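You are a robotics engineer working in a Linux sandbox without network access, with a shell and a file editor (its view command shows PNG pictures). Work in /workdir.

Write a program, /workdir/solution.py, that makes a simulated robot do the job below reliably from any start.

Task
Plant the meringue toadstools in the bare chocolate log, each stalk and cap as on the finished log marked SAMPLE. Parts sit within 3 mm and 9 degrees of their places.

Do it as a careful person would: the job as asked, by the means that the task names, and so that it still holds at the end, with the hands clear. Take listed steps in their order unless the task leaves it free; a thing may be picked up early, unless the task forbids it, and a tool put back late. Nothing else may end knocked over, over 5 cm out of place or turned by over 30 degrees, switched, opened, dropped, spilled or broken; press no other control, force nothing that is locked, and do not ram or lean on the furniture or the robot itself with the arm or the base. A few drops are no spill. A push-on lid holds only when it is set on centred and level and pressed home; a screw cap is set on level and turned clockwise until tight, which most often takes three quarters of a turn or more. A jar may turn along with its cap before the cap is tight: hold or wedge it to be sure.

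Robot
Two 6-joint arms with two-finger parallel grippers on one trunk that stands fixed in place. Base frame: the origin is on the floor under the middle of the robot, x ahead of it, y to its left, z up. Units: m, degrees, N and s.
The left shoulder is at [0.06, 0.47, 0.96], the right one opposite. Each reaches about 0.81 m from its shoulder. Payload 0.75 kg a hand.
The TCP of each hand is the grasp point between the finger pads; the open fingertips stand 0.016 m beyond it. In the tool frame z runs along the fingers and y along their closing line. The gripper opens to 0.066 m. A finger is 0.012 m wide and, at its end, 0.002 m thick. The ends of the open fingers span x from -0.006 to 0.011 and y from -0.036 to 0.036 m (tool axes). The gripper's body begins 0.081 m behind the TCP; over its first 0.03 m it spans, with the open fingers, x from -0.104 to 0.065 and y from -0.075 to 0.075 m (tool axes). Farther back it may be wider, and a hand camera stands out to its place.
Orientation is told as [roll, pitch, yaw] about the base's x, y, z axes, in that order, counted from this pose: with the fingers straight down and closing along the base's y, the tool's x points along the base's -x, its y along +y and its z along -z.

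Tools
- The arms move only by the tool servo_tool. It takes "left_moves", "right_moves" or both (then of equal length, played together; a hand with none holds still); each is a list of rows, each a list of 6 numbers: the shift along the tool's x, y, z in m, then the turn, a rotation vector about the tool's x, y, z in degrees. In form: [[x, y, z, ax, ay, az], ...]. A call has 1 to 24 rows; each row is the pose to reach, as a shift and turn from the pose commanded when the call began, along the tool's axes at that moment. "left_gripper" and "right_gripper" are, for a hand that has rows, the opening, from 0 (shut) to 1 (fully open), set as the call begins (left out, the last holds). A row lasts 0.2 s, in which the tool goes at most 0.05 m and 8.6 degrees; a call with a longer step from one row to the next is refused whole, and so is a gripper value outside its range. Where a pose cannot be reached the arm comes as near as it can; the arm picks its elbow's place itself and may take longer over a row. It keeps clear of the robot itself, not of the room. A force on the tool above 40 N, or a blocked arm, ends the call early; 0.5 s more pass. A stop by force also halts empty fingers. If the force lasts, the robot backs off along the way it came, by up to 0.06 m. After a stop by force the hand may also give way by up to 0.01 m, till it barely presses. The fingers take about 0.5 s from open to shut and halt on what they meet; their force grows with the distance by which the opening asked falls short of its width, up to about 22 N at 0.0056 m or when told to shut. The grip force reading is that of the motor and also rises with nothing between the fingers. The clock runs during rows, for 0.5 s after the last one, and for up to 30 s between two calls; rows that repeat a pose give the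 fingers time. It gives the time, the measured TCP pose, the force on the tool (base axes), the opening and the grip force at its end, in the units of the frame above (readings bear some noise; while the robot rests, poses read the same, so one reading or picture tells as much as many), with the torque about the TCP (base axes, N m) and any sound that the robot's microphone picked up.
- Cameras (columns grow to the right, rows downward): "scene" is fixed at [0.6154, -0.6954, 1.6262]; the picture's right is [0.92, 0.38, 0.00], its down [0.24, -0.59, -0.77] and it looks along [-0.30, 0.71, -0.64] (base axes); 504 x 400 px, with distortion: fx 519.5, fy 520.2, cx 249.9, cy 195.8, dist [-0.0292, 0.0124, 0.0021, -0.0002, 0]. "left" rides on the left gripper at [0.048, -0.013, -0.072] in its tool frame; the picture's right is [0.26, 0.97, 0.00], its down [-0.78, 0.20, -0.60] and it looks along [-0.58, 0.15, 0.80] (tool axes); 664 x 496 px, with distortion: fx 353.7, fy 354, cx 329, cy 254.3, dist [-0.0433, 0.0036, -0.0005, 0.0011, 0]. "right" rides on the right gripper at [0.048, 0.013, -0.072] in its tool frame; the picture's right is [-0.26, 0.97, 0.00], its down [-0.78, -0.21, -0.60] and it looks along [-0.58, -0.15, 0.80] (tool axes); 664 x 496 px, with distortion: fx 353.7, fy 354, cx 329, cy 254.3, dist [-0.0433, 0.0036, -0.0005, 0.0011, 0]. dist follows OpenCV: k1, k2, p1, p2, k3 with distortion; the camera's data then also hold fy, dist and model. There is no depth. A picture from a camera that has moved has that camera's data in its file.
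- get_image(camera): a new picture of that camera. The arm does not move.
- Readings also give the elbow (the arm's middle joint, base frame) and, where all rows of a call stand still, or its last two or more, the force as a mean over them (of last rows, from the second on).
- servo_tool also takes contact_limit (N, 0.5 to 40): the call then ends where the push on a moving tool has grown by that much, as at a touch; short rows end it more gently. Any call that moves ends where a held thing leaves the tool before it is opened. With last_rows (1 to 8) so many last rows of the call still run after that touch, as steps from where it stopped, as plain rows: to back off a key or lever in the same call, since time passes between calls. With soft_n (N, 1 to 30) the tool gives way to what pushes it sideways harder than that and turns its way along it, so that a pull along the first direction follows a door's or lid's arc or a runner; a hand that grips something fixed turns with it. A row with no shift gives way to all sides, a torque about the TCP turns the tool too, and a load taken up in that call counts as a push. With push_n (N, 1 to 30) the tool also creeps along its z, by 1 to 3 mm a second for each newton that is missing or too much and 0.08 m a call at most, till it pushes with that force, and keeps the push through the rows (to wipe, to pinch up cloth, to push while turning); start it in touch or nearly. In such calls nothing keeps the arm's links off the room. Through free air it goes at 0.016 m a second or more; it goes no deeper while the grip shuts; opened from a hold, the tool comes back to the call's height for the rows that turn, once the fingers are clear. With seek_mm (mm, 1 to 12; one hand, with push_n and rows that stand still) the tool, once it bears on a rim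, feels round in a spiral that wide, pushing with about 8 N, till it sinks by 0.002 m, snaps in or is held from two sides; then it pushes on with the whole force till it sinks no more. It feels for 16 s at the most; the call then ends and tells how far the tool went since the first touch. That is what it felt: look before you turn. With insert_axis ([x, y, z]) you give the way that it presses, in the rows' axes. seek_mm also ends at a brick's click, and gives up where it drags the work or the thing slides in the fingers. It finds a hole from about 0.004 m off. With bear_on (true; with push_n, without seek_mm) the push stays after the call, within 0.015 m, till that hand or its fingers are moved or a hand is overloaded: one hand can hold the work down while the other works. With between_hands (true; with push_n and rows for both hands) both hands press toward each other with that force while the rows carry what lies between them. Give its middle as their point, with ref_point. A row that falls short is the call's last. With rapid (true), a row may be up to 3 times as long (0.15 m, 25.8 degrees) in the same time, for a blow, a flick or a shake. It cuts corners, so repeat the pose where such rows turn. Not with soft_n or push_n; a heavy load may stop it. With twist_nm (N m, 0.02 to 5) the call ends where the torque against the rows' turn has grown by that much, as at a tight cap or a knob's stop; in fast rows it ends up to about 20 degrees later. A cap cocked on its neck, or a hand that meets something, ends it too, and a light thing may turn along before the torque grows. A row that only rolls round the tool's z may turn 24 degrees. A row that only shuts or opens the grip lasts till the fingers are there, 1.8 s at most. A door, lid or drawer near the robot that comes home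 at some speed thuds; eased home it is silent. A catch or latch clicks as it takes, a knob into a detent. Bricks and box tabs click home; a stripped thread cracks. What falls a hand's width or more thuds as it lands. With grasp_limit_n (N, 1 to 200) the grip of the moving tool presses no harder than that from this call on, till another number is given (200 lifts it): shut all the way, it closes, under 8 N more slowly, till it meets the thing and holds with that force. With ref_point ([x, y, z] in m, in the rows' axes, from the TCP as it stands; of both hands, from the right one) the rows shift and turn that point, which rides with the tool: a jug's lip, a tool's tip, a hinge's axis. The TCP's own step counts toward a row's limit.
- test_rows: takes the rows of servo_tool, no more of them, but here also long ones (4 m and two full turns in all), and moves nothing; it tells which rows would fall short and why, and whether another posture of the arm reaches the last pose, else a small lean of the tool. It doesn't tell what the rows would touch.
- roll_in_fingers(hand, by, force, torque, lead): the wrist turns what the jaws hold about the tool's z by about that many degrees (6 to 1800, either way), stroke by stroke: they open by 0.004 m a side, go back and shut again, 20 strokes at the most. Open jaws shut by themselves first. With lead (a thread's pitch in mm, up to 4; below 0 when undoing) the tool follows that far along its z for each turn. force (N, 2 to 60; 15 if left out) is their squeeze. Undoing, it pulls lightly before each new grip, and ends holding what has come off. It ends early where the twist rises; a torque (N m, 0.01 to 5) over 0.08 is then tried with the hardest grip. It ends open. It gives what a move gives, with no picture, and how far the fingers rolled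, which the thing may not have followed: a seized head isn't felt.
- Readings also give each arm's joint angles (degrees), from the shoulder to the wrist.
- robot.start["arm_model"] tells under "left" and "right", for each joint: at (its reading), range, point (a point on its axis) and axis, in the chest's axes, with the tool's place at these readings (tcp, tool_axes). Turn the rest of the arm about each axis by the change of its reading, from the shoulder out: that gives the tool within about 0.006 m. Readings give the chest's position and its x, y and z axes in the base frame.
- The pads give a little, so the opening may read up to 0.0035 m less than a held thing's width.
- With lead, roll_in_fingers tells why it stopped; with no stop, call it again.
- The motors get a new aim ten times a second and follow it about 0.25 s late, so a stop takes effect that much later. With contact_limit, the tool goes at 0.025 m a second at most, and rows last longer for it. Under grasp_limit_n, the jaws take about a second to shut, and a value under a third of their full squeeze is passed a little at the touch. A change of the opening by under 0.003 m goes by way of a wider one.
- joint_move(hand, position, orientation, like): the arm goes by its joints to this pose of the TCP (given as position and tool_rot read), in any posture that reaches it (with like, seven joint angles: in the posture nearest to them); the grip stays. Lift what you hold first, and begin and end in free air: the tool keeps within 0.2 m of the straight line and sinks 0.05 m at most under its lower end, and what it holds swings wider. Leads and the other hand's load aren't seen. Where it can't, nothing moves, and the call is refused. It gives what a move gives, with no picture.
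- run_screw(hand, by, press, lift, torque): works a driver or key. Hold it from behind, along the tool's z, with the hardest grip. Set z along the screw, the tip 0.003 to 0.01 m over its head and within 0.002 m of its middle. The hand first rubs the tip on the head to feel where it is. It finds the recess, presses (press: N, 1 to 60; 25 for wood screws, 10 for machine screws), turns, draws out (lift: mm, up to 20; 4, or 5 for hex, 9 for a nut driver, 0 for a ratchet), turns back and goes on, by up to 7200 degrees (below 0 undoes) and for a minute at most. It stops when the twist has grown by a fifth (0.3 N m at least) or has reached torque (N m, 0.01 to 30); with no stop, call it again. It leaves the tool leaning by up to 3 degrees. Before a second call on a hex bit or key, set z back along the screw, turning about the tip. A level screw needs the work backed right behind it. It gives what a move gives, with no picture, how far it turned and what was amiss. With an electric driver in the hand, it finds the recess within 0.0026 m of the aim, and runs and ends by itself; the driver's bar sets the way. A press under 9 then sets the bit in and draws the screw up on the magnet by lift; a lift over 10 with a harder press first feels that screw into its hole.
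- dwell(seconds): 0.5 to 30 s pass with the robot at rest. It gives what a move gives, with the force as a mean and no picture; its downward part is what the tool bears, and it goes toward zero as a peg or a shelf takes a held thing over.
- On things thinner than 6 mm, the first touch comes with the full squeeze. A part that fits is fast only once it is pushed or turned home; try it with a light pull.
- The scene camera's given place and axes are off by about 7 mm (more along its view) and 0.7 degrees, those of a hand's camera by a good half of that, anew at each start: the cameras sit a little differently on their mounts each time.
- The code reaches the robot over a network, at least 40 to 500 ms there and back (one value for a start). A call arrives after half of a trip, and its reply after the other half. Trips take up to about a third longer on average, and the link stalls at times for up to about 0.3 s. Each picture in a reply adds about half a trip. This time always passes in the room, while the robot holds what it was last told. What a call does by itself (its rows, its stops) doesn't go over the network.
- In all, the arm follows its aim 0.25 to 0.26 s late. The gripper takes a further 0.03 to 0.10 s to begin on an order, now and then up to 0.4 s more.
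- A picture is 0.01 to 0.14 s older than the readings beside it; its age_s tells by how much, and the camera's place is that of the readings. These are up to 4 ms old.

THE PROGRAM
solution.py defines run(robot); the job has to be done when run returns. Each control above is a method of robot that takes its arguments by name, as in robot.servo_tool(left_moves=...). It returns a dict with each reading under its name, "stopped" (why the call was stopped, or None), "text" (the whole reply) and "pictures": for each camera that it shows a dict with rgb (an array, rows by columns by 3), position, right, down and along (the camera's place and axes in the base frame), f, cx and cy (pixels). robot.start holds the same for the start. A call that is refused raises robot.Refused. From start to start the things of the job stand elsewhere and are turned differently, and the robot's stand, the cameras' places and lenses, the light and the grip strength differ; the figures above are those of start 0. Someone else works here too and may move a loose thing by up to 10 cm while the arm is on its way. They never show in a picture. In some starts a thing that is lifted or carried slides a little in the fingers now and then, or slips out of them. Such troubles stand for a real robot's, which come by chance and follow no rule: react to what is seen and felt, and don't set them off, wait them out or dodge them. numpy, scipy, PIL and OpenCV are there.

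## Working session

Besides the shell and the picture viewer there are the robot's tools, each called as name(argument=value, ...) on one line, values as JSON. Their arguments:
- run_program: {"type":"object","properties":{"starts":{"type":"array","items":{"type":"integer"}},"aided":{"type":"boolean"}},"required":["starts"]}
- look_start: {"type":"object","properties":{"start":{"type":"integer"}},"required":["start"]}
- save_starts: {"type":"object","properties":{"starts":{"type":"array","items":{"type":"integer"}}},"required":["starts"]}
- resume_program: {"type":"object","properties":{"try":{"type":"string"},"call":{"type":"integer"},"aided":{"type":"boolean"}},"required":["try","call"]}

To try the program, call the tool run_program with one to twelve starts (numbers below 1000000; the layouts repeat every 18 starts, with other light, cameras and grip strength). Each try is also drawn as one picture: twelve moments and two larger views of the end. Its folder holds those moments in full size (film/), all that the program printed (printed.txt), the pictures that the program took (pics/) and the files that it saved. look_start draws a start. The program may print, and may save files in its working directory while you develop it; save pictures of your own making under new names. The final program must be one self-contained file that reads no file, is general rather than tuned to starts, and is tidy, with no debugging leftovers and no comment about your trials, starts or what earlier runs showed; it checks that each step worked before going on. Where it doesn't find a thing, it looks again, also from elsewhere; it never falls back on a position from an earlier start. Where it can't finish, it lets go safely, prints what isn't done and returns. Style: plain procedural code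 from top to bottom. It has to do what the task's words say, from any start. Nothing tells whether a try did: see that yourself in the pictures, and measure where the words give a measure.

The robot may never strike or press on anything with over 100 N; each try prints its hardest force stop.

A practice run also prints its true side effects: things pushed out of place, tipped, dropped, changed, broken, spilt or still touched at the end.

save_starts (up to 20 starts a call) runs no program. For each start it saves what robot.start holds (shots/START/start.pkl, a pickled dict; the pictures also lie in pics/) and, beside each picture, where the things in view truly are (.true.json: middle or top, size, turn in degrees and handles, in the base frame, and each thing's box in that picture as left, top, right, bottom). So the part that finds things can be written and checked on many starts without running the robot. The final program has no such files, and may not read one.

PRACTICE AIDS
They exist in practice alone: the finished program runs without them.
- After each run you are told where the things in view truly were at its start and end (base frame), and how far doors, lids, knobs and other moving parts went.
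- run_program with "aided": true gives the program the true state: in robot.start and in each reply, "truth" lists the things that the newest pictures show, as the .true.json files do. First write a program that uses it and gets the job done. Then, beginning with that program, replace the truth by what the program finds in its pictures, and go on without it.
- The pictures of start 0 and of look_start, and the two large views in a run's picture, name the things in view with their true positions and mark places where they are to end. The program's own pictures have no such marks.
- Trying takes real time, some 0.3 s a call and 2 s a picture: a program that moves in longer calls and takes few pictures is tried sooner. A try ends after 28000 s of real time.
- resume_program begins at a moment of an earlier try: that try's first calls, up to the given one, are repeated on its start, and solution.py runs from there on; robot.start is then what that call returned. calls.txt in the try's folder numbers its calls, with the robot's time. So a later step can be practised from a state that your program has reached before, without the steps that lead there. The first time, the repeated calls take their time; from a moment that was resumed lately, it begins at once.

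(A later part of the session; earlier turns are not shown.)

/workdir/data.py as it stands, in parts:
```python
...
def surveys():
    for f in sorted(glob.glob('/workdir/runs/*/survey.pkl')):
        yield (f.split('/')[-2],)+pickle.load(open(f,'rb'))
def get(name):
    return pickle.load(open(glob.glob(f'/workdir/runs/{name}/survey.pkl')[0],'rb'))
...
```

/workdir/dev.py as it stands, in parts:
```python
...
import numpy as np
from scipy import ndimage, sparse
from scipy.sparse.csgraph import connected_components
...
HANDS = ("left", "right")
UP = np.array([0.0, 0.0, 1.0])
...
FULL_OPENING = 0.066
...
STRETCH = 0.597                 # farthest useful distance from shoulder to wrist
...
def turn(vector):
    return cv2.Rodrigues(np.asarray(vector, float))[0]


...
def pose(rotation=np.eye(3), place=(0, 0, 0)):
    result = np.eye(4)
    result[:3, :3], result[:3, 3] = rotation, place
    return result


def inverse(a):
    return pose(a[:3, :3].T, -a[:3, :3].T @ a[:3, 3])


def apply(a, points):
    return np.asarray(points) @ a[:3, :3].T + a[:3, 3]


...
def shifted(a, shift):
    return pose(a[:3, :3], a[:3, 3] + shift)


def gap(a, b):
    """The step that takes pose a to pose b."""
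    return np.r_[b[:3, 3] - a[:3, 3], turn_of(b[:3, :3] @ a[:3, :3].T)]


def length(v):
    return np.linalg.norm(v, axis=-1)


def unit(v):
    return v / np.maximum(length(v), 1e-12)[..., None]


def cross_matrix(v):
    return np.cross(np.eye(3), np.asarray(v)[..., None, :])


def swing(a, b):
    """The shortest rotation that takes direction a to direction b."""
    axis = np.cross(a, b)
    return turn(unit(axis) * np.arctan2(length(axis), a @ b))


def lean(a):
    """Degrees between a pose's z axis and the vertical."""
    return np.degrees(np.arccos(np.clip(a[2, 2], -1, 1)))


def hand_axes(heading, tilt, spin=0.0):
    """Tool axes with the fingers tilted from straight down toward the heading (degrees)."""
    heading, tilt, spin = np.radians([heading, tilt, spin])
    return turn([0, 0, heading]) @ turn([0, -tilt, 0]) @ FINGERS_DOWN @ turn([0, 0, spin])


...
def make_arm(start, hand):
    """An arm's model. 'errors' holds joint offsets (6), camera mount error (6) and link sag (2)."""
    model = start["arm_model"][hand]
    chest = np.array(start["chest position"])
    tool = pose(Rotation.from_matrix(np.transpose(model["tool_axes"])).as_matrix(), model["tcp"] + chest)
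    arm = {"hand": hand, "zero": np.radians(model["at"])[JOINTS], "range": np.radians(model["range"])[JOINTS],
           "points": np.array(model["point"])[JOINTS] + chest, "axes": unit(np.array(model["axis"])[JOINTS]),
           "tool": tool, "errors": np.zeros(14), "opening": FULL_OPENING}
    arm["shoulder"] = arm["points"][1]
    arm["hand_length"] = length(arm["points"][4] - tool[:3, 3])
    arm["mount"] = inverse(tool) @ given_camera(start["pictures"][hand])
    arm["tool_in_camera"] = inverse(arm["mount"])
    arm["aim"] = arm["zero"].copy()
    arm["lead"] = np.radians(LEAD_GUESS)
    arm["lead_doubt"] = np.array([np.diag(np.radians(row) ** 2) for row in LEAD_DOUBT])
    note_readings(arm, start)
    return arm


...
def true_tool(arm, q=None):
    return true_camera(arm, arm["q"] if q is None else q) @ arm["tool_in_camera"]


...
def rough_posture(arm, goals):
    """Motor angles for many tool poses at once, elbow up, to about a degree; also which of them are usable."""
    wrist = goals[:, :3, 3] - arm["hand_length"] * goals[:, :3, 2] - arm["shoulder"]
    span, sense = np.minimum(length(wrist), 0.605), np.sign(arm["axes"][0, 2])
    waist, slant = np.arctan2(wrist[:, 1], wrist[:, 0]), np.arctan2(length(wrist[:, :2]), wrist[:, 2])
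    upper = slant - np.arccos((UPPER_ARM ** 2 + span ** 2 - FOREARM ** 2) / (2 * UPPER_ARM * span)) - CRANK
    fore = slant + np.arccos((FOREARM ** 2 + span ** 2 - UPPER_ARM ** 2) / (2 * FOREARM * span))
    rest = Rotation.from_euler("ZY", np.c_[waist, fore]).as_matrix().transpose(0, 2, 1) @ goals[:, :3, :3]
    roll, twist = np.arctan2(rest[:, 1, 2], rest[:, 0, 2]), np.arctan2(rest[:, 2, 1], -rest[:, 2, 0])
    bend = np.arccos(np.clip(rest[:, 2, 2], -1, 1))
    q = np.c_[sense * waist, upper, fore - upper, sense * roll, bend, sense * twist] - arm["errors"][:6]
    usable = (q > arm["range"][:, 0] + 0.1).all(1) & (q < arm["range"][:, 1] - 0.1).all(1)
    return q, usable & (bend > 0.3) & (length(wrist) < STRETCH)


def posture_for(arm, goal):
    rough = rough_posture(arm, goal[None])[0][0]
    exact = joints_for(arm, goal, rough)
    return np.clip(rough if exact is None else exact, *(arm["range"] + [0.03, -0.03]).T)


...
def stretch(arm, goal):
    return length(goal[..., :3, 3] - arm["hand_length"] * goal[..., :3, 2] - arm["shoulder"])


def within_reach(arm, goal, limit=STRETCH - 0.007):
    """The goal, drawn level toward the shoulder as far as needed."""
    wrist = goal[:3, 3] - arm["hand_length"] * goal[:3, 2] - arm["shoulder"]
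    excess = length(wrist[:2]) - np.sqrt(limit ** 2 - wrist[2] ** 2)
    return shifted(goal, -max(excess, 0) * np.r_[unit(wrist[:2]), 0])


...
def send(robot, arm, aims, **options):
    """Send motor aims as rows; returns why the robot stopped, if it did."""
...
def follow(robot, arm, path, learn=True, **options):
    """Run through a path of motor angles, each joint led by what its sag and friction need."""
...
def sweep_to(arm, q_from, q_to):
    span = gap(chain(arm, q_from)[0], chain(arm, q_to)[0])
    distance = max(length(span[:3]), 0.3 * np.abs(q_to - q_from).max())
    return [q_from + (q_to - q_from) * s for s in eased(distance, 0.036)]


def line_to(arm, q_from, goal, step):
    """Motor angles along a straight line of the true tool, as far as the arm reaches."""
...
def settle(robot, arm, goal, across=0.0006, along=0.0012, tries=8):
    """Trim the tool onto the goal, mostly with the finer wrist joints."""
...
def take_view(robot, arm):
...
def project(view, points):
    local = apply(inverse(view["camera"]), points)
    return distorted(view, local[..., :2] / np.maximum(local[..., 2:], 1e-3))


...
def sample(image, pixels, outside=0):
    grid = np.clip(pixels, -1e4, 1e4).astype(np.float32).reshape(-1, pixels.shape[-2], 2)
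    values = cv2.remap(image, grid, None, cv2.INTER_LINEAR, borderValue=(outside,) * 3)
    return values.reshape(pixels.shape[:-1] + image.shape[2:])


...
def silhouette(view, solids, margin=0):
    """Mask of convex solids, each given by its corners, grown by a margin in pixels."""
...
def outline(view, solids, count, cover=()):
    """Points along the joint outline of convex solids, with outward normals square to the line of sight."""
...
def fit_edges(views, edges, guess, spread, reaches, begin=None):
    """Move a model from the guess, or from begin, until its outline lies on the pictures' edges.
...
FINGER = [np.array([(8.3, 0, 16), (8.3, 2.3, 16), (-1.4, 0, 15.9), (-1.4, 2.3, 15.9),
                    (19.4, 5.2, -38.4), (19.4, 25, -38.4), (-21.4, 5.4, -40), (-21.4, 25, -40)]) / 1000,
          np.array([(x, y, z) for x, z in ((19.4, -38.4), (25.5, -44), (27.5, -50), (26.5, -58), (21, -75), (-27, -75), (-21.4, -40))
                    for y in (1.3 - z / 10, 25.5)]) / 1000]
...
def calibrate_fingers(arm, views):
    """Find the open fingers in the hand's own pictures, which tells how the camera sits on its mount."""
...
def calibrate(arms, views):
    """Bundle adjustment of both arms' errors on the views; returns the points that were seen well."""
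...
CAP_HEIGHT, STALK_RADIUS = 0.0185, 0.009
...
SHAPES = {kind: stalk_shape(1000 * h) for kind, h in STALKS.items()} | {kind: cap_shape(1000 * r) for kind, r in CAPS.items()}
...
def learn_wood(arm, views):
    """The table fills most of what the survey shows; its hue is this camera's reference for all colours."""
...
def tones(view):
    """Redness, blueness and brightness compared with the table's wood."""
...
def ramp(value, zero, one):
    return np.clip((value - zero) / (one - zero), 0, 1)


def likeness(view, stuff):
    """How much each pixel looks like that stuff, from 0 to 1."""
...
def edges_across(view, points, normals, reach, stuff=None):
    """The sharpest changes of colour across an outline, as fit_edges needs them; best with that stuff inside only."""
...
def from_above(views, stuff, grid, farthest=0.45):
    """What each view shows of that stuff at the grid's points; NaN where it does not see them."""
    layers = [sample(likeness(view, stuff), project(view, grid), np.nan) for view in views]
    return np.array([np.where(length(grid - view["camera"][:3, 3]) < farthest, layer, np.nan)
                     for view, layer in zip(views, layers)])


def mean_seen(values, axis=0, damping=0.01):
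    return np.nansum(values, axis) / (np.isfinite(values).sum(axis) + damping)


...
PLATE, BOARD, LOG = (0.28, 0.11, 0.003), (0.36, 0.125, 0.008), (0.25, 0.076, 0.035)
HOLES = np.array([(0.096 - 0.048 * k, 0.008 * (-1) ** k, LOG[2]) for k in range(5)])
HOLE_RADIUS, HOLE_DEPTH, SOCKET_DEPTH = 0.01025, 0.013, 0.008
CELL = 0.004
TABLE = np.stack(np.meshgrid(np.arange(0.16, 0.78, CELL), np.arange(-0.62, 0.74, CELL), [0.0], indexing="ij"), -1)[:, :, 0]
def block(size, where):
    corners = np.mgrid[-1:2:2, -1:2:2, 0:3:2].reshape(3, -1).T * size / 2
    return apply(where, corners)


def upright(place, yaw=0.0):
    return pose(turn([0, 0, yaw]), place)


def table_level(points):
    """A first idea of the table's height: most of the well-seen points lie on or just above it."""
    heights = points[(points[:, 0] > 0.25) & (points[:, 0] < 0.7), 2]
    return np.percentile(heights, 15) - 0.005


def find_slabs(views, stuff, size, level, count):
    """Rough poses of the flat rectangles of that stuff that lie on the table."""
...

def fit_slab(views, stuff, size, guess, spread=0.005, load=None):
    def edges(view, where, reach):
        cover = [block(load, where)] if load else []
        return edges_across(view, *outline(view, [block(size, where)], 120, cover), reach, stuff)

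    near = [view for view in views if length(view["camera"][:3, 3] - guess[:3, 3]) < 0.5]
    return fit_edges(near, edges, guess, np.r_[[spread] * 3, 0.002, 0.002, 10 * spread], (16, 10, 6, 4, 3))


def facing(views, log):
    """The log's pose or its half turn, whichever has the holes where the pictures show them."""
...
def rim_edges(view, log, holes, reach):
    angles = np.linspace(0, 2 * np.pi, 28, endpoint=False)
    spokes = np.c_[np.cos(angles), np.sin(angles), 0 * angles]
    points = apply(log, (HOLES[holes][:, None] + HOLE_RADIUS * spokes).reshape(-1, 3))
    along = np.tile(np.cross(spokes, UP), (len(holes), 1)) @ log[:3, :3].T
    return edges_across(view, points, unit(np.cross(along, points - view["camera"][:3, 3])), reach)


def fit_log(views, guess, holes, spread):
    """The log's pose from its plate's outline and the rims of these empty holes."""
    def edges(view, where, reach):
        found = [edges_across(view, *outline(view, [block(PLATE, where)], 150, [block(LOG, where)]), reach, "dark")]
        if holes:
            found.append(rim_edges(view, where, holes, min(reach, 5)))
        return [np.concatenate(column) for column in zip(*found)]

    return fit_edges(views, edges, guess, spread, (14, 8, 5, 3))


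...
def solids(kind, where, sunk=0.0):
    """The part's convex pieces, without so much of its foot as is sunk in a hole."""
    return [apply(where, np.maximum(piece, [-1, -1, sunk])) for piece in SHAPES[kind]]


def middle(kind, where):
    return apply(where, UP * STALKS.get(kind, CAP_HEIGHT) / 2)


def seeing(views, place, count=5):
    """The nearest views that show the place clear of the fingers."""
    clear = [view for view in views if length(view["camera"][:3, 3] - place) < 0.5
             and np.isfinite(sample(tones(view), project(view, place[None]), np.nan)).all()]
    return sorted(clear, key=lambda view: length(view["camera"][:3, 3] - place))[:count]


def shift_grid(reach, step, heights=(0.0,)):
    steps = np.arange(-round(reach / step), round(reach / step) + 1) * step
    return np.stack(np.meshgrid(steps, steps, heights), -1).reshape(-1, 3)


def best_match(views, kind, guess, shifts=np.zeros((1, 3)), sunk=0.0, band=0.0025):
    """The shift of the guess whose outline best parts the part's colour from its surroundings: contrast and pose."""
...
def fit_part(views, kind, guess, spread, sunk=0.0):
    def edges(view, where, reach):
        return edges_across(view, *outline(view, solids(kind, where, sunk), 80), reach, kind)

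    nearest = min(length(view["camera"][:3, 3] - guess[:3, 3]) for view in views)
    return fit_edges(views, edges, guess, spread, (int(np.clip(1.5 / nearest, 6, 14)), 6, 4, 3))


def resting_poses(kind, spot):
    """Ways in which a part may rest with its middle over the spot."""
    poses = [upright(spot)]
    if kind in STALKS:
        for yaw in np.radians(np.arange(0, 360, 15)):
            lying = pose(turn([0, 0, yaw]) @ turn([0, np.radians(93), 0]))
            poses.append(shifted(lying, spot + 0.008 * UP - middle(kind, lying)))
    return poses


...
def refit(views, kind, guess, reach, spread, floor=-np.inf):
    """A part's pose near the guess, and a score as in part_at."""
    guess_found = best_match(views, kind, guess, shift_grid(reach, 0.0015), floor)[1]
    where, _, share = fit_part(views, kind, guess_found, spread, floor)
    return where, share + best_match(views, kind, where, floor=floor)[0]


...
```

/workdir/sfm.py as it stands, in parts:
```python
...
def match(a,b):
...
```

```bash
cd /workdir; python - <<'EOF'
s=open('parts/55_parts.py').read()
a=s.index('def resting_poses'); 
s=s[:a]+'''def refit(views, kind, guess, reach, spread, sunk=0.0):
    """A part's pose within reach of the guess, and a score: a part that is truly there gets about 1.3 to 2."""
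    contrast, where = best_match(views, kind, guess, shift_grid(reach, 0.002), sunk)
    if contrast < 0.15:
        return guess, 0.0
    where, share = fit_part(views, kind, where, spread, sunk)
    return where, share + best_match(views, kind, where, sunk=sunk)[0]


def lying(kind, spot, yaw):
    """A stalk's pose on its side, its middle over the spot."""
    where = pose(turn([0, 0, yaw]) @ turn([0, np.radians(92), 0]))
    return shifted(where, spot + 0.0084 * UP - middle(kind, where))


def part_at(job, views, kind, spot):
    """The best fit of that kind of part resting near the spot."""
    heights = np.unique(np.round(surface(job, spot + shift_grid(0.016, 0.016)) - spot[2], 3))
    guesses = [upright(spot)] + [lying(kind, spot, yaw) for yaw in np.radians(np.arange(0, 360, 15)) if kind in STALKS]
    rough = [best_match(views, kind, guess, shift_grid(0.012, 0.004, heights), band=0.0035) for guess in guesses]
    fits = [loose_part(job, kind, guesses[0], 0.0)]
    for _, guess in sorted(rough, key=lambda match: -match[0])[:4]:
        guess = best_match(views, kind, guess, shift_grid(0.006, 0.002, (-0.002, 0, 0.002)))[1]
        fits.append(loose_part(job, kind, *refit(views, kind, guess, 0, np.r_[0.004, 0.004, 0.003, [0.15] * 3])))
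    return max((part for part in fits if -0.008 < part["float"] < 0.005), key=lambda part: part["score"], default=fits[0])


def loose_part(job, kind, where, score):
    """A part's record. 'float' is how far it seems to hover over what it rests on."""
    if lean(where) < 7:
        where = shifted(upright(middle(kind, where)), -middle(kind, np.eye(4)))
    return {"kind": kind, "pose": where, "score": score, "float": room(job, np.vstack(solids(kind, where)))[0].min()}


def find_parts(job, views, kinds, area, least_views):
    """Parts of these kinds (the stalks, or one colour of cap) in that area of the table that aren't known yet."""
    ground = TABLE + surface(job, TABLE)[..., None] * UP
    layer = mean_seen(from_above(views, kinds[0], ground + 0.012 * UP), damping=0.4)
    blobs = ndimage.gaussian_filter(layer, 1) - ndimage.gaussian_filter(layer, 7)
    peaks = np.argwhere((blobs == ndimage.maximum_filter(blobs, 5)) & (blobs > 0.17) & area)
    known, found = standing(job), []
    for cell in sorted(map(tuple, peaks), key=lambda cell: -blobs[cell])[:24]:
        centre = ground[cell] + 0.012 * UP
        near = seeing(views, centre, 4)
        if len(near) >= least_views and all(distance_to(part, centre) > 0.004 for part in known + found):
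            best = max((part_at(job, near, kind, ground[cell]) for kind in kinds), key=lambda part: part["score"])
            if best["score"] > 1.25 and all(distance_to(part, middle(best["kind"], best["pose"])) > 0.003 for part in known + found):
                found.append(best)
    return found


def distance_to(part, points):
    """About how far the points lie outside the part."""
    kind, local = part["kind"], apply(inverse(part["pose"]), points)
    height, side, along = STALKS.get(kind, CAP_HEIGHT), length(local[..., :2]), local[..., 2]
    if kind in STALKS:
        side = side - np.interp(along, [0.012, height - 0.012, height], [STALK_RADIUS, 0.0075, 0.005])
    else:
        side = side - CAPS[kind] * np.interp(along, [0.008, 0.013, height], [1, 0.9, 0.45])
    return box_distance(np.stack([side, np.abs(along - height / 2) - height / 2], -1))


def box_distance(beyond):
    return length(np.maximum(beyond, 0)) + np.minimum(beyond.max(-1), 0)


def seat(log, hole, stalk=None):
    """Where a stalk stands in that hole or, given that stalk's kind, where the cap sits on it."""
    rise = STALKS[stalk] - SOCKET_DEPTH if stalk else 0
    return upright(apply(log, HOLES[hole] + (rise - HOLE_DEPTH) * UP))


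def toadstool(log, slot):
    """The slot's stalk and cap as they are meant to be on that log."""
    return [{"kind": slot["stalk"], "pose": seat(log, slot["hole"])},
            {"kind": slot["cap"], "pose": seat(log, slot["hole"], slot["stalk"])}]


def read_toadstools(views, log):
    """For each hole of the log the stalk and cap that the pictures show best: contrast, stalk, cap."""
    return [max((best_match(seeing(views, middle(cap, where), 6), cap, where, shift_grid(0.002, 0.002))[0], stalk, cap)
                for stalk in STALKS for cap in CAPS for where in [seat(log, hole, stalk)])
            for hole in range(len(HOLES))]


'''
open('parts/55_parts.py','w').write(s)
EOF
cat > parts/60_plan.py <<'EOF'
# ---------------------------------------------------------------- room for the hand

def lattice(low, high, step):
    axes = [np.linspace(a, b, int((b - a) / step) + 2) for a, b in zip(low, high)]
    return np.stack(np.meshgrid(*axes), -1).reshape(-1, 3)


# Points all over the gripper's rail, its two camera housings and the wrist, and over one finger.
BODY = np.vstack([lattice((-0.027, -0.076, -0.106), (0.024, 0.076, -0.08), 0.018),
                  lattice((0.04, -0.024, -0.092), (0.066, 0.024, -0.068), 0.016),
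                  lattice((-0.105, -0.028, -0.135), (-0.05, 0.028, -0.098), 0.02),
                  lattice((-0.035, -0.028, -0.22), (0.028, 0.028, -0.115), 0.03)])
FINGER_POINTS = np.vstack([FINGER[0][:4] + s * (FINGER[0][4:] - FINGER[0][:4]) for s in np.linspace(0, 1, 10) ** 1.3] + [FINGER[1]])


def hand_points(opening):
    finger = FINGER_POINTS + [0, opening / 2, 0]
    return np.vstack([finger, finger * [1, -1, 1], BODY])


def slabs(job):
    return [(size, job[log]) for log in ("log", "sample") for size in (PLATE, LOG)] + [(BOARD, board) for board in job["boards"]]


def standing(job):
    """Everything small that the hand could knock over."""
    on_logs = [toadstool(job["sample"], slot) + toadstool(job["log"], slot)[:slot["planted"]] for slot in job["slots"]]
    return sum(on_logs, job["parts"])


def beyond_edge(size, where, points):
    """How far the points lie outside a slab, seen from above."""
    return box_distance(np.abs(apply(inverse(where), points * [1, 1, 0] + where[2, 3] * UP)[..., :2]) - np.array(size[:2]) / 2)


def surface(job, points):
    """The height of the table, the board or a log under each point."""
    return np.max([np.where(beyond_edge(size, where, points) < 0, where[2, 3] + size[2], job["level"]) for size, where in slabs(job)], 0)


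def room(job, points, skip=None):
    """The points' distances from the table, board and logs, and from the small things on them."""
    firm, frail = points[..., 2] - job["level"], np.full(points.shape[:-1], 0.1)
    for size, where in slabs(job):
        firm = np.minimum(firm, box_distance(np.abs(apply(inverse(where), points) - size[2] / 2 * UP) - np.array(size) / 2))
    for part in standing(job):
        near = length(points - part["pose"][:3, 3]) < 0.1
        if part is not skip and near.any():
            frail[near] = np.minimum(frail[near], distance_to(part, points[near]))
    return firm, frail


def table_cells(points):
    cells = np.round((points[..., :2] - TABLE[0, 0, :2]) / CELL).astype(int)
    return tuple(np.moveaxis(np.clip(cells, 0, np.array(TABLE.shape[:2]) - 1), -1, 0))


def free_spots(job, skip=None):
    """Well-spread places on the table or the board where a part can be set down, the roomiest first."""
    spots = TABLE[job["level ground"]]
    spots[:, 2] = surface(job, spots)
    space = np.min([beyond_edge(PLATE, job[log], spots) for log in ("log", "sample")], 0) + 0.015
    for part in job["parts"]:
        if part is not skip:
            space = np.minimum(space, length((spots - middle(part["kind"], part["pose"]))[:, :2]))
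    chosen = []
    while len(chosen) < 20 and space.max(initial=0) > 0.05:
        chosen.append(spots[space.argmax()])
        space[length(spots - chosen[-1]) < 0.05] = 0
    return chosen


# ---------------------------------------------------------------- choosing grips

HEADINGS = np.array([upright([0, 0, 0], a) for a in np.radians(np.arange(0, 360, 10))])
LOWEST_TIP = {"short": 0.015, "tall": 0.02} | dict.fromkeys(CAPS, 0.0022)      # over the part's base
PAD = np.array([0.0032, 0, 0.016])                                             # middle of the fingertips
RELEASE_PLAY = 0.008
EASE = 0.002                    # by how much a move under way may cut into the margins that it was planned with


def side_grip(kind, tilt, depth, cost):
    """A grip across the part: the fingers tilted from its axis and reaching past that by the depth."""
    axes, pad = hand_axes(0, tilt), PAD - depth * UP
    lowest = ((FINGER[0][:4] - pad) @ axes[2]).min()
    return {"pose": pose(axes, UP * (LOWEST_TIP[kind] - lowest) - axes @ pad), "width": 2 * CAPS.get(kind, STALK_RADIUS), "cost": cost}


def end_grip(kind, side):
    """A grip on both ends of a stalk."""
    axes = np.c_[[0, side, 0], side * UP, [1, 0, 0]]
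    return {"pose": pose(axes, middle(kind, np.eye(4)) - axes @ (PAD - 0.004 * UP)), "width": STALKS[kind], "cost": 4}


def grips_for(part):
    """Grips that suit the way the part rests; each one's pose is the tool's in the part's frame."""
    kind = part["kind"]
    if kind in STALKS and lean(part["pose"]) > 45:
        tilts = (-50, -45, -40, -35, 45, 50, 55, 60, *range(70, 131, 10), *range(-130, -69, 10))
        return [side_grip(kind, tilt, 0.0038, 0.5) for tilt in tilts] + [end_grip(kind, side) for side in (1, -1)]
    return [side_grip(kind, tilt, 0.002 if kind in CAPS else 0.007, ((tilt - 15) / 35) ** 2) for tilt in range(0, 61, 5)]


def squared(where):
    """The same part's pose, turned about its axis so that its y axis is level."""
    axis = where[:3, 2]
    level = unit(np.cross(UP, axis)) if abs(axis[2]) < 0.999 else unit(np.cross(axis, [1, 0, 0]))
    return pose(np.c_[np.cross(level, axis), level, axis], where[:3, 3])


def best_tool(job, arm, where, grip, opening, ease, skip=None, seen_high=0.0):
    """The easiest tool pose that has this grip on a part at that pose: its cost and the pose, or None."""
    tools = squared(where) @ HEADINGS @ grip
    raised = tools + np.outer([0, 0, 0.025, 0], [0, 0, 0, 1])
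    q, usable = rough_posture(arm, tools)
    usable &= rough_posture(arm, raised)[1] & (stretch(arm, raised) < STRETCH - 0.004 + 3 * ease) & (tools[:, 2, 2] < -0.35)
    cost = 4 * ramp(stretch(arm, raised), 0.55, STRETCH) ** 2 + (q[:, 3] / 1.5) ** 2 + (q[:, 5] / 2) ** 2 + ramp(q[:, 4], 0.6, 0.3)
    hand = hand_points(opening)
    doubt = np.interp(hand[:, 2], [-0.08, 0.016], [0.005, 0])
    best = (np.inf, None)
    for k in np.argsort(cost):
        if usable[k] and cost[k] < best[0]:
            points = apply(tools[k], hand) + (np.array([0, 0.012, 0.025]) - seen_high)[:, None, None] * UP
            if (points[0, :, 2] - doubt).min() < job["level"] - ease:
                continue
            firm, frail = (distance - doubt for distance in room(job, points, skip))
            if firm.min() > 0.0008 - ease / 2 and frail.min() > 0.002 - ease:
                crowding = (4 * np.exp(-frail.min() / 0.005) + 2 * np.exp(-firm[:, hand[:, 2] < -0.02].min() / 0.005)
                            + 3 * job["clutter"][table_cells(points[0, -len(BODY):])].any())
                best = min(best, (cost[k] + crowding, tools[k]), key=lambda option: option[0])
    return best


def cheapest(plans):
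    return min(filter(None, plans), key=lambda plan: plan["cost"], default=None)


def takings(job, part, ease, skip):
    """All the ways in which a hand can take the part, the easiest first."""
    ways = []
    for arm in job["arms"].values():
        failures = job["failures"].count((arm["hand"], part["kind"]))
        for grip in grips_for(part):
            for play, pinch in ((0.014, 0), (0.008, 1)):
                opening = grip["width"] + play
                cost, tool = best_tool(job, arm, part["pose"], grip["pose"], opening, ease, skip, np.clip(part["float"], -0.002, 0.002))
                if tool is not None:
                    cost += grip["cost"] + pinch + 10 * max(0, 1.45 - part["score"]) + failures * job["chance"].uniform(0, 3)
                    ways.append({"cost": cost, "part": part, "arm": arm, "grip": grip, "tool": tool, "opening": opening})
    return sorted(ways, key=lambda way: way["cost"])


def plan_move(job, ways, goal, ease, skip):
    """The easiest of these ways of taking a part that also lets the hand leave it at the goal, or None."""
    best, tried = None, set()
    for way in ways:
        if (best is None or way["cost"] < best["cost"]) and id(way["grip"]) not in tried:
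            tried.add(id(way["grip"]))
            cost, tool = best_tool(job, way["arm"], goal["pose"], way["grip"]["pose"], way["grip"]["width"] + RELEASE_PLAY, ease, skip)
            if tool is not None:
                best = cheapest([best, dict(way, cost=way["cost"] + cost, goal=goal)])
    return best


def slot_goal(job, slot, kind):
    """A goal tells where a part is let go, and from how much higher it has to be lowered straight."""
    part = toadstool(job["log"], slot)[kind in CAPS]
    return {"pose": shifted(part["pose"], 0.0015 * UP), "depth": (SOCKET_DEPTH if kind in CAPS else HOLE_DEPTH) - 0.0015, "slot": slot}


def spot_goal(where):
    return {"pose": where, "depth": 0.0, "slot": None}


def plan_relay(job, part, ways, goal, ease):
    """A move to a free spot from which the part is easier to take on: upright if possible, else laid another way."""
    def leg(rest, onward, stranded):
        first = plan_move(job, ways, spot_goal(rest), ease, part)
        then = first and plan_move(job, takings(job, dict(part, pose=rest, float=0), ease, part), onward, ease, part)
        cost = then["cost"] if then else stranded
        return dict(first, cost=first["cost"] + cost + 4) if first and np.isfinite(cost) else None

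    spots, fallen = free_spots(job, part), part["kind"] in STALKS and lean(part["pose"]) > 45
    best = cheapest(leg(upright(spot), goal, 8 if fallen else np.inf) for spot in spots)
    if fallen and (best is None or best["cost"] > 17):
        spots.sort(key=lambda spot: length(spot - ways[0]["arm"]["shoulder"]))
        relaid = cheapest(leg(lying(part["kind"], spot, yaw), spot_goal(upright(spot)), np.inf)
                          for spot in spots[:8] for yaw in np.radians(np.arange(0, 360, 30)))
        best = cheapest([best, relaid and dict(relaid, cost=relaid["cost"] + 8)])
    return best


def wanted(job):
    """The parts still to be planted: rank, slot and kind. Low things come first, as they stand in nobody's way."""
    return [(2 * step + (slot["stalk"] == "tall"), slot, kind) for slot in job["slots"]
            for step, kind in enumerate((slot["stalk"], slot["cap"])) if step >= slot["planted"]]


def pairings(job, kind, ease):
    """Which loose part of that kind best goes to which slot: rank, part, ways to take it, goal and direct plan."""
    needs = [(rank, slot_goal(job, slot, kind)) for rank, slot, other in wanted(job) if other == kind]
    parts = [(part, takings(job, part, ease, part)) for part in job["parts"] if part["kind"] == kind]
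    plans = [[plan_move(job, ways, goal, ease, part) for _, goal in needs] for part, ways in parts]
    costs = [[min(plan["cost"], 11) if plan else 12 if ways else 50 for plan in row] for row, (_, ways) in zip(plans, parts)]
    return [(needs[n][0], *parts[p], needs[n][1], plans[p][n])
            for p, n in zip(*linear_sum_assignment(np.reshape(costs, (len(parts), len(needs)))))]


def next_plan(job):
    """The next move toward the finished log, with narrower margins where there is no other way; or None."""
    for ease in (0, EASE, 2 * EASE):
        for rank in sorted({rank for rank, _, _ in wanted(job)}):
            kinds = sorted({kind for other, _, kind in wanted(job) if other == rank})
            pairs = [pair[1:] for kind in kinds for pair in pairings(job, kind, ease)
                     if pair[0] == rank and pair[2] and pair[3]["slot"]["planted"] == rank // 2]
            best = cheapest(plan for _, _, _, plan in pairs)
            if best is None or best["cost"] > 9:
                best = cheapest([best] + [plan_relay(job, part, ways, goal, ease) for part, ways, goal, _ in pairs])
            if best:
                return dict(best, ease=ease)
    return None


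EOF
sed -i 's/^from scipy import ndimage, sparse$/from scipy import ndimage, sparse\nfrom scipy.optimize import linear_sum_assignment/' parts/10_base.py
python - <<'EOF'
s=open('/workdir/parts/20_arm.py').read()
s=s.replace("return q, usable & (bend > 0.3) & (length(wrist) < STRETCH)","return q, usable & (bend > 0.3)").replace("also which of them are usable.","also which ones the joints allow.")
open('/workdir/parts/20_arm.py','w').write(s)
EOF
cat > parts/70_survey.py <<'EOF'
# ---------------------------------------------------------------- survey

# For the left hand, mirrored for the right: x, y, z, heading, tilt.
SURVEY = np.array([(0.26, 0.44, 1.16, 10, -8), (0.42, 0.44, 1.13, 0, 0), (0.40, 0.38, 1.14, -85, 0), (0.44, 0.28, 1.09, -10, 22),
                   (0.42, 0.20, 1.12, -35, 5), (0.34, 0.18, 1.12, 45, 0), (0.25, 0.16, 1.15, 0, -5), (0.30, 0.08, 1.08, -50, 22),
                   (0.40, 0.12, 1.12, -85, 15), (0.47, 0.12, 1.08, -40, 36)])
VARIATIONS = np.array([(0, 0, 0, 0, 0), (-0.02, 0.02, 0, 18, -4), (0.01, -0.02, 0, -18, 4)])
PARKING = (0.27, 0.52, 1.17, 0, 0)


def station(arm, x, y, z, heading, tilt):
    side = np.sign(arm["shoulder"][1])
    return within_reach(arm, pose(hand_axes(side * heading, tilt), [x, side * y, z]))


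def sweep(robot, arm, goal):
    return follow(robot, arm, sweep_to(arm, arm["q"], posture_for(arm, goal)))


def survey(job):
    """Pictures of the whole table by one hand after the other, each time from somewhat different places."""
    robot, views = job["robot"], []
    for arm in job["arms"].values():
        for place in SURVEY + VARIATIONS[job["surveys"] % len(VARIATIONS)]:
            sweep(robot, arm, station(arm, *place))
            views.append(take_view(robot, arm))
        sweep(robot, arm, station(arm, *PARKING))
    job["surveys"] += 1
    return views


EOF
cat > parts/75_scene.py <<'EOF'
# ---------------------------------------------------------------- taking stock

TOLERANCE, TILT_TOLERANCE = 0.003, 9
SUNK = HOLE_DEPTH - 0.0005      # so much of a planted stalk is hidden


def mark_marble(job, view):
    view["marble"] = silhouette(view, [block(BOARD, board) for board in job["boards"]], margin=4)
    return view


def look(job, arm):
    return mark_marble(job, take_view(job["robot"], arm))


def find_fixtures(job, views):
    """Note the board and the table's level; returns the two logs' poses, or fewer if they aren't seen."""
    logs = [fit_slab(views, "dark", PLATE, guess, load=LOG) for guess in find_slabs(views, "dark", PLATE, job["level"], 2)]
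    if len(logs) == 2:
        job["level"] = np.mean([log[2, 3] for log in logs])
        job["boards"] = [fit_slab(views, "pale", BOARD, guess) for guess in find_slabs(views, "pale", BOARD, job["level"], 1)]
    for view in views:
        mark_marble(job, view)
    return logs


def read_sample(job, views, logs):
    """Tell the finished log from the bare one and note what belongs in each hole; False if that isn't clear."""
    readings = [(read_toadstools(views, log @ upright([0, 0, 0], yaw)), k, yaw) for k, log in enumerate(logs) for yaw in (0, np.pi)]
    toadstools, k, yaw = max(readings, key=lambda reading: sum(contrast for contrast, _, _ in reading[0]))
    if min(toadstools)[0] < 0.25:
        return False
    job["sample"], job["log"] = logs[k] @ upright([0, 0, 0], yaw), facing(views, logs[1 - k])
    job["slots"] = [{"hole": hole, "stalk": stalk, "cap": cap, "planted": 0} for hole, (_, stalk, cap) in enumerate(toadstools)]
    print("sample:", ", ".join("%s on %s" % (cap, stalk) for _, stalk, cap in toadstools))
    return True


def follow_logs(job, logs):
    """Take over the logs' new poses: each is the nearer one, and faces the way it did."""
    before = [job["log"], job["sample"]]
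    logs = min(logs, logs[::-1], key=lambda pair: sum(length(gap(old, new)[:3]) for old, new in zip(before, pair)))
    job["log"], job["sample"] = (new @ upright([0, 0, 0], np.pi * (old[:3, 0] @ new[:3, 0] < 0)) for old, new in zip(before, logs))


def misfit(kind, where, meant):
    """How far a part is from its place, in tolerances: 1 or less will do."""
    return max(length(middle(kind, where) - middle(kind, meant)) / TOLERANCE, lean(where) / TILT_TOLERANCE)


def inspect_slot(job, views, slot):
    """Count what sits properly in the slot; what sits there badly, or is of the wrong kind, is a loose part."""
    slot["planted"] = 0
    for step, kinds, sunk in ((1, CAPS, 0), (0, STALKS, SUNK)):
        meant = toadstool(job["log"], slot)[step]
        near, fits = seeing(views, middle(meant["kind"], meant["pose"]), 6), []
        for kind in kinds:
            guess = best_match(near, kind, meant["pose"], shift_grid(0.006, 0.003, (0, 0.003, 0.006, 0.009)), sunk)[1]
            fits.append((*refit(near, kind, guess, 0.002, np.r_[[0.003] * 3, [0.06] * 3], sunk), kind))
        where, score, kind = max(fits, key=lambda fit: fit[1])
        if score > 1.1:
            right = kind == meant["kind"] and misfit(kind, where, meant["pose"]) <= 1
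            slot["planted"] = step + right
            if not right:
                job["parts"].append(dict(loose_part(job, kind, where, score), float=0))
            return


def map_table(job, views):
    """Where the table or the board is flat and empty, and where things stand that are no part of the job."""
    known = [block(*slab) for slab in slabs(job)] + [piece for part in standing(job) for piece in solids(part["kind"], part["pose"])]
    grid = TABLE + job["level"] * UP
    wood = from_above(views, "wood", grid, 0.6)
    for view, layer in zip(views, wood):
        layer[sample(silhouette(view, known, margin=8), project(view, grid)) > 0] = np.nan
    foreign = np.isfinite(wood).any(0) & ~(wood > 0.4).any(0) & (TABLE[..., 0] > 0.4)
    job["clutter"] = ndimage.binary_dilation(ndimage.binary_opening(foreign, iterations=2), iterations=3)
    # Whatever lies between things that rest on the table is table too, and not the floor beyond its edge.
    feet = np.vstack([block(*slab) for slab in slabs(job)] + [middle(part["kind"], part["pose"]) for part in job["parts"]])
    table = cv2.fillConvexPoly(np.zeros(TABLE.shape[:2], np.uint8), cv2.convexHull(np.int32(table_cells(feet)[::-1]).T.copy()), 1)
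    level = ndimage.binary_erosion((table > 0) & ~job["clutter"], iterations=5)
    for board in job["boards"]:
        level &= np.abs(beyond_edge(BOARD, board, TABLE)) > 0.028
    job["level ground"] = level & (TABLE[..., 0] < 0.5)


def take_stock(job, views):
    """Work out from a survey what is planted and where the loose parts are."""
    job["parts"] = []
    for slot in job["slots"]:
        inspect_slot(job, views, slot)
    missing = {kind for _, _, kind in wanted(job)}
    for kinds in (list(STALKS), *([cap] for cap in CAPS)):
        if missing.intersection(kinds):
            job["parts"] += find_parts(job, views, kinds, TABLE[..., 0] < 0.7, least_views=2)
    map_table(job, views)
    job["sure"] = True


def get_to_know(job):
    """Calibrate the hands, read the sample and take stock; False if the logs can't be made out."""
    robot, arms, views = job["robot"], job["arms"], []
    sweep(robot, arms["right"], station(arms["right"], *PARKING))
    for _ in VARIATIONS:
        latest = survey(job)
        views += latest
        fingers_seen = [calibrate_fingers(arm, [view for view in views if view["arm"] is arm]) for arm in arms.values()]
        for arm in arms.values():
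            learn_wood(arm, [view for view in latest if view["arm"] is arm])
        job["level"] = table_level(calibrate(arms, views))
        logs = find_fixtures(job, latest)
        if all(fingers_seen) and len(logs) == 2 and read_sample(job, latest, logs):
            take_stock(job, latest)
            return True
    return False


def look_again(job):
    for arm in job["arms"].values():
        park(job, arm)
    views = survey(job)
    logs = find_fixtures(job, views)
    if len(logs) == 2:
        follow_logs(job, logs)
    take_stock(job, views)


EOF
python - <<'EOF'
s=open('/workdir/parts/50_logs.py').read()
s=s.replace("np.r_[[spread] * 3, 0.002, 0.002, 10 * spread], (16, 10, 6, 4, 3))","np.r_[[0.005] * 3, 0.002, 0.002, 0.05], (16, 10, 6, 4, 3))[0]").replace("guess, spread=0.005, load=None","guess, load=None")
open('/workdir/parts/50_logs.py','w').write(s)
EOF
cat > parts/80_handle.py <<'EOF'
# ---------------------------------------------------------------- moving the hands

def set_opening(job, arm, opening, **options):
    options[arm["hand"] + "_gripper"] = float(np.clip(opening / FULL_OPENING, 0, 1))
    send(job["robot"], arm, [arm["aim"]] * 5, **options)


def at_height(arm, tool, height):
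    return within_reach(arm, shifted(tool, max(height - tool[2, 3], 0) * UP))


def clearance(job, points):
    return min(distance.min() for distance in room(job, points))


def route(job, arm, goal, points):
    """Motor angles up, across and down to the goal, no higher than the things on the way demand."""
    for height in np.arange(0.09 if job["sure"] else 0.14, 0.21, 0.025):
        rise = line_to(arm, arm["q"], at_height(arm, true_tool(arm), job["level"] + height), 0.025)
        above = posture_for(arm, at_height(arm, goal, job["level"] + height))
        across = sweep_to(arm, rise[-1], above)
        passed = np.array([apply(true_tool(arm, q), points) for q in across])
        over_clutter = job["clutter"][table_cells(passed[:, :len(FINGER_POINTS)])].any()
        if clearance(job, passed) > 0.02 and (height > 0.135 or not over_clutter):
            break
    return rise + across + line_to(arm, above, goal, 0.025)


def park(job, arm):
    if not arm["parked"]:
        follow(job["robot"], arm, route(job, arm, station(arm, *PARKING), hand_points(arm["opening"])))
        arm["parked"] = True


def glide(job, arm, *goals, step=0.008):
    path = [arm["q"]]
    for goal in goals:
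        path += line_to(arm, path[-1], goal, step)
    return follow(job["robot"], arm, path[1:])


def lookout(job, tool, points, least):
    """A pose drawn up and back from the tool pose so that the camera sees what is there, and one as high right over it."""
    for height in least + np.arange(0, 0.08, 0.01):
        back = (height + 0.015 * tool[2, 0]) / tool[2, 2] * tool[:3, 2] - 0.015 * tool[:3, 0]
        passed = apply(tool, points) + np.linspace(back, height * UP, 4)[:, None]
        if clearance(job, passed) > 0.01 and passed[..., 2].min() > job["level"] + 0.066:
            break
    return shifted(tool, back), shifted(tool, height * UP)


def approach(job, arm, tool, points, least):
    """Go to the lookout for that tool pose, the other hand parked; returns the pose over it, or None if stopped."""
    for other in job["arms"].values():
        if other is not arm:
            park(job, other)
    arm["parked"] = False
    back, over = lookout(job, tool, points, least)
    return None if follow(job["robot"], arm, route(job, arm, within_reach(arm, back), points)) else over


# ---------------------------------------------------------------- picking

GRIP_FORCE = 12
PINCH = pose(place=PAD - 0.005 * UP)


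def aligned(reference, where):
    """The same part's pose, spun about its axis to be most like the reference."""
    return pose(swing(reference[:3, 2], where[:3, 2]) @ reference[:3, :3], where[:3, 3])


def resting_spread(where):
    """How unsure a known part's pose is; one that stands flat can't be tilted."""
    return np.r_[0.003, 0.003, 0.0012, [0.005 if lean(where) < 1 else 0.06] * 3]


def intruded(job, view, place):
    """Whether the view shows a part near the place that wasn't there before."""
    area = length((TABLE - place)[..., :2]) < 0.06
    return any(find_parts(job, [view], kinds, area, least_views=1) for kinds in (list(STALKS), *([cap] for cap in CAPS)))


def pick(job, plan):
    """Take up the planned part; returns what went wrong, if anything did."""
    arm, part, tool = plan["arm"], plan["part"], plan["tool"]
    kind, planned, views = part["kind"], part["pose"], []
    over = approach(job, arm, tool, hand_points(plan["opening"]), 0.05)
    if over is None:
        return "the arm was stopped"
    set_opening(job, arm, plan["opening"])
    for rise in (0.018, 0.003):
        views.append(look(job, arm))
        where, score = refit(views, kind, part["pose"], 0.008, resting_spread(planned))
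        if score < 1.0 or (len(views) == 1 and intruded(job, views[0], middle(kind, planned))):
            return "things have been moved"
        part["pose"] = aligned(planned, where)
        if length(middle(kind, where) - middle(kind, planned)) > 0.006:
            return "it isn't quite where it was"
        tool = part["pose"] @ inverse(planned) @ plan["tool"]
        if glide(job, arm, *[over][len(views) - 1:], shifted(tool, rise * UP), step=0.012):
            return "the arm was stopped"
    settle(job["robot"], arm, tool, 0.0008, 0.001)
    held = aligned(inverse(plan["grip"]["pose"]), inverse(true_tool(arm)) @ part["pose"])
    held[1, 3] -= (held @ plan["grip"]["pose"] @ PINCH)[1, 3]
    set_opening(job, arm, 0, grasp_limit_n=GRIP_FORCE)
    if not -0.0065 < arm["opening"] - plan["grip"]["width"] < 0.003:
        set_opening(job, arm, plan["opening"])
        return "the fingers didn't close on it"
    job["parts"] = [other for other in job["parts"] if other is not part]
    arm["load"] = {"kind": kind, "gripped": held, "pose": held, "width": plan["grip"]["width"], "home": tool}
    glide(job, arm, shifted(tool, 0.025 * UP))
    return None


def in_hand(view, load):
    """The held part's pose in the tool frame; the search is widened when it no longer sits as it was gripped."""
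    kind, gripped = load["kind"], load["gripped"]
    own = dict(view, camera=inverse(view["arm"]["tool_in_camera"]))
    lever = np.eye(6)
    lever[:3, 3:] = -cross_matrix(gripped[:3, 3] - PINCH[:3, 3])

    def edges(_, where, reach):
        return edges_across(own, *outline(own, solids(kind, where), 80), reach)

    def fit(begin, slide, pivot):
        spread = lever @ np.diag(np.r_[slide, 0.0006, slide, 0.03, pivot, 0.03] ** 2) @ lever.T
        where, share = fit_edges([own], edges, gripped, spread, (14, 8, 4, 3), begin)
        return share + best_match([own], kind, where)[0] / 2, aligned(gripped, where)

    score, where = fit(gripped, 0.001, 0.04)
    if score < 1.15 or slid(gripped, where):
        moves = [pose(turn([0, a, 0]), [x, 0, z]) for x in (-0.005, 0, 0.005) for z in (-0.005, 0, 0.005) for a in (-0.25, 0, 0.25)]
        wide = max((fit(begin, 0.0025, 0.2) for begin in [load["pose"]] + [PINCH @ move @ inverse(PINCH) @ gripped for move in moves]),
                   key=lambda option: option[0])
        if wide[0] > score + 0.1 or slid(gripped, where):
            score, where = wide
    return where if score > 0.8 else None


def slid(before, after):
    step = gap(PINCH, after @ inverse(before) @ PINCH)
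    return length(step[:3]) > 0.0025 or length(step[3:]) > 0.1


def holding(arm):
    return arm["load"] is not None and arm["opening"] > 0.005


# ---------------------------------------------------------------- placing

def hidden(view, covers):
    """The view with whatever these solids cover left out."""
    result = {key: view[key] for key in ("arm", "q", "camera", "opening", "rgb", "focal", "centre", "dist", "marble")}
    result["tones"] = np.where(silhouette(view, covers, margin=4)[..., None] > 0, np.nan, tones(view)).astype(np.float32)
    return result


def locate_goal(job, views, kind, goal):
    """The goal's pose as these close views show it, or None if it isn't there or isn't free."""
    slot, where = goal["slot"], goal["pose"]
    if slot is None:
        place = middle(kind, where)
        ground = place * [1, 1, 0] + surface(job, place) * UP + shift_grid(0.024, 0.006)
        plain = sample(np.maximum(likeness(views[0], "wood"), likeness(views[0], "pale")), project(views[0], ground), np.nan)
        return None if len(views) == 1 and (mean_seen(1 - plain) > 0.6 or intruded(job, views[0], place)) else where
    stalk = seat(job["log"], slot["hole"])
    if kind in STALKS:
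        empty = [other["hole"] for other in job["slots"] if not other["planted"]]
        log = fit_log(views, job["log"], empty, np.r_[0.002, 0.002, 0.001, 0.004, 0.004, 0.008])
        _, _, offsets, weights, _ = rim_edges(views[0], log, [slot["hole"]], 4)
        seen, found = seat(log, slot["hole"]), (weights * (np.abs(offsets) < 2)).sum() > 0.35 * max(len(weights), 10)
    else:
        seen, score = refit(views, slot["stalk"], stalk, 0.004, np.r_[0.0015, 0.0015, 0.0006, [0.01] * 3], SUNK)
        found = score > 1.0
    top = where[:3, 3] - stalk[:3, 3]
    return upright(apply(seen, top)) if found and length(gap(stalk, seen)[:3]) < 0.006 else None


def bring(job, arm, goal, ease):
    """Line the held part up over the goal and lower it there; returns what went wrong, if anything did."""
    load, depth, views = arm["load"], goal["depth"], []
    kind, planned = load["kind"], load["pose"]
    tool = best_tool(job, arm, goal["pose"], inverse(planned), load["width"] + RELEASE_PLAY, ease)[1]
    if tool is None:
        return "no way to get there"
    over = approach(job, arm, tool, np.vstack([hand_points(arm["opening"]), *solids(kind, planned)]), depth + 0.03)
    for rise in (0.014, 0.005):
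        if over is None or not holding(arm):
            return "the arm was stopped"
        view = look(job, arm)
        held = in_hand(view, load)
        load["pose"] = load["pose"] if held is None else held
        if held is None and goal["slot"]:
            return "it isn't seen in the fingers"
        if slid(planned, load["pose"]):
            return "it slid in the fingers"
        views.append(hidden(view, solids(kind, true_tool(arm) @ load["pose"])))
        target = locate_goal(job, views, kind, goal)
        if target is None:
            job["sure"] = False
            return "things have been moved"
        tool = aligned(tool @ load["pose"], target) @ inverse(load["pose"])
        if glide(job, arm, *[over][len(views) - 1:], shifted(tool, (depth + rise) * UP), step=0.012):
            over = None
    settle(job["robot"], arm, shifted(tool, (depth + 0.004) * UP), 0.0006, 0.002)
    for height in (max(depth - 0.004, 0.001), 0):
        glide(job, arm, shifted(tool, height * UP), step=0.004)
    return lodged(job, arm, target, depth)


def lodged(job, arm, target, depth):
    """Check that the lowered part has come down to the target; if not, lift it again and say so."""
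    load = arm["load"]
    kind, here = load["kind"], true_tool(arm)
    if holding(arm) and depth:
        buried = [apply(target, np.minimum(SHAPES[kind][0], [1, 1, depth]))] if kind in STALKS else []
        held = in_hand(hidden(look(job, arm), buried), load)
        load["pose"] = load["pose"] if held is None else held
    miss = gap(target, aligned(target, here @ load["pose"]))
    if holding(arm) and miss[2] < max(depth - 0.003, 0.004) and length(miss[:2]) < 0.005 and length(miss[3:]) < 0.25:
        return None
    glide(job, arm, shifted(here, (depth + 0.012) * UP))
    return "it didn't go in"


def let_go(job, arm):
    """Open the fingers and draw them up clear of the part."""
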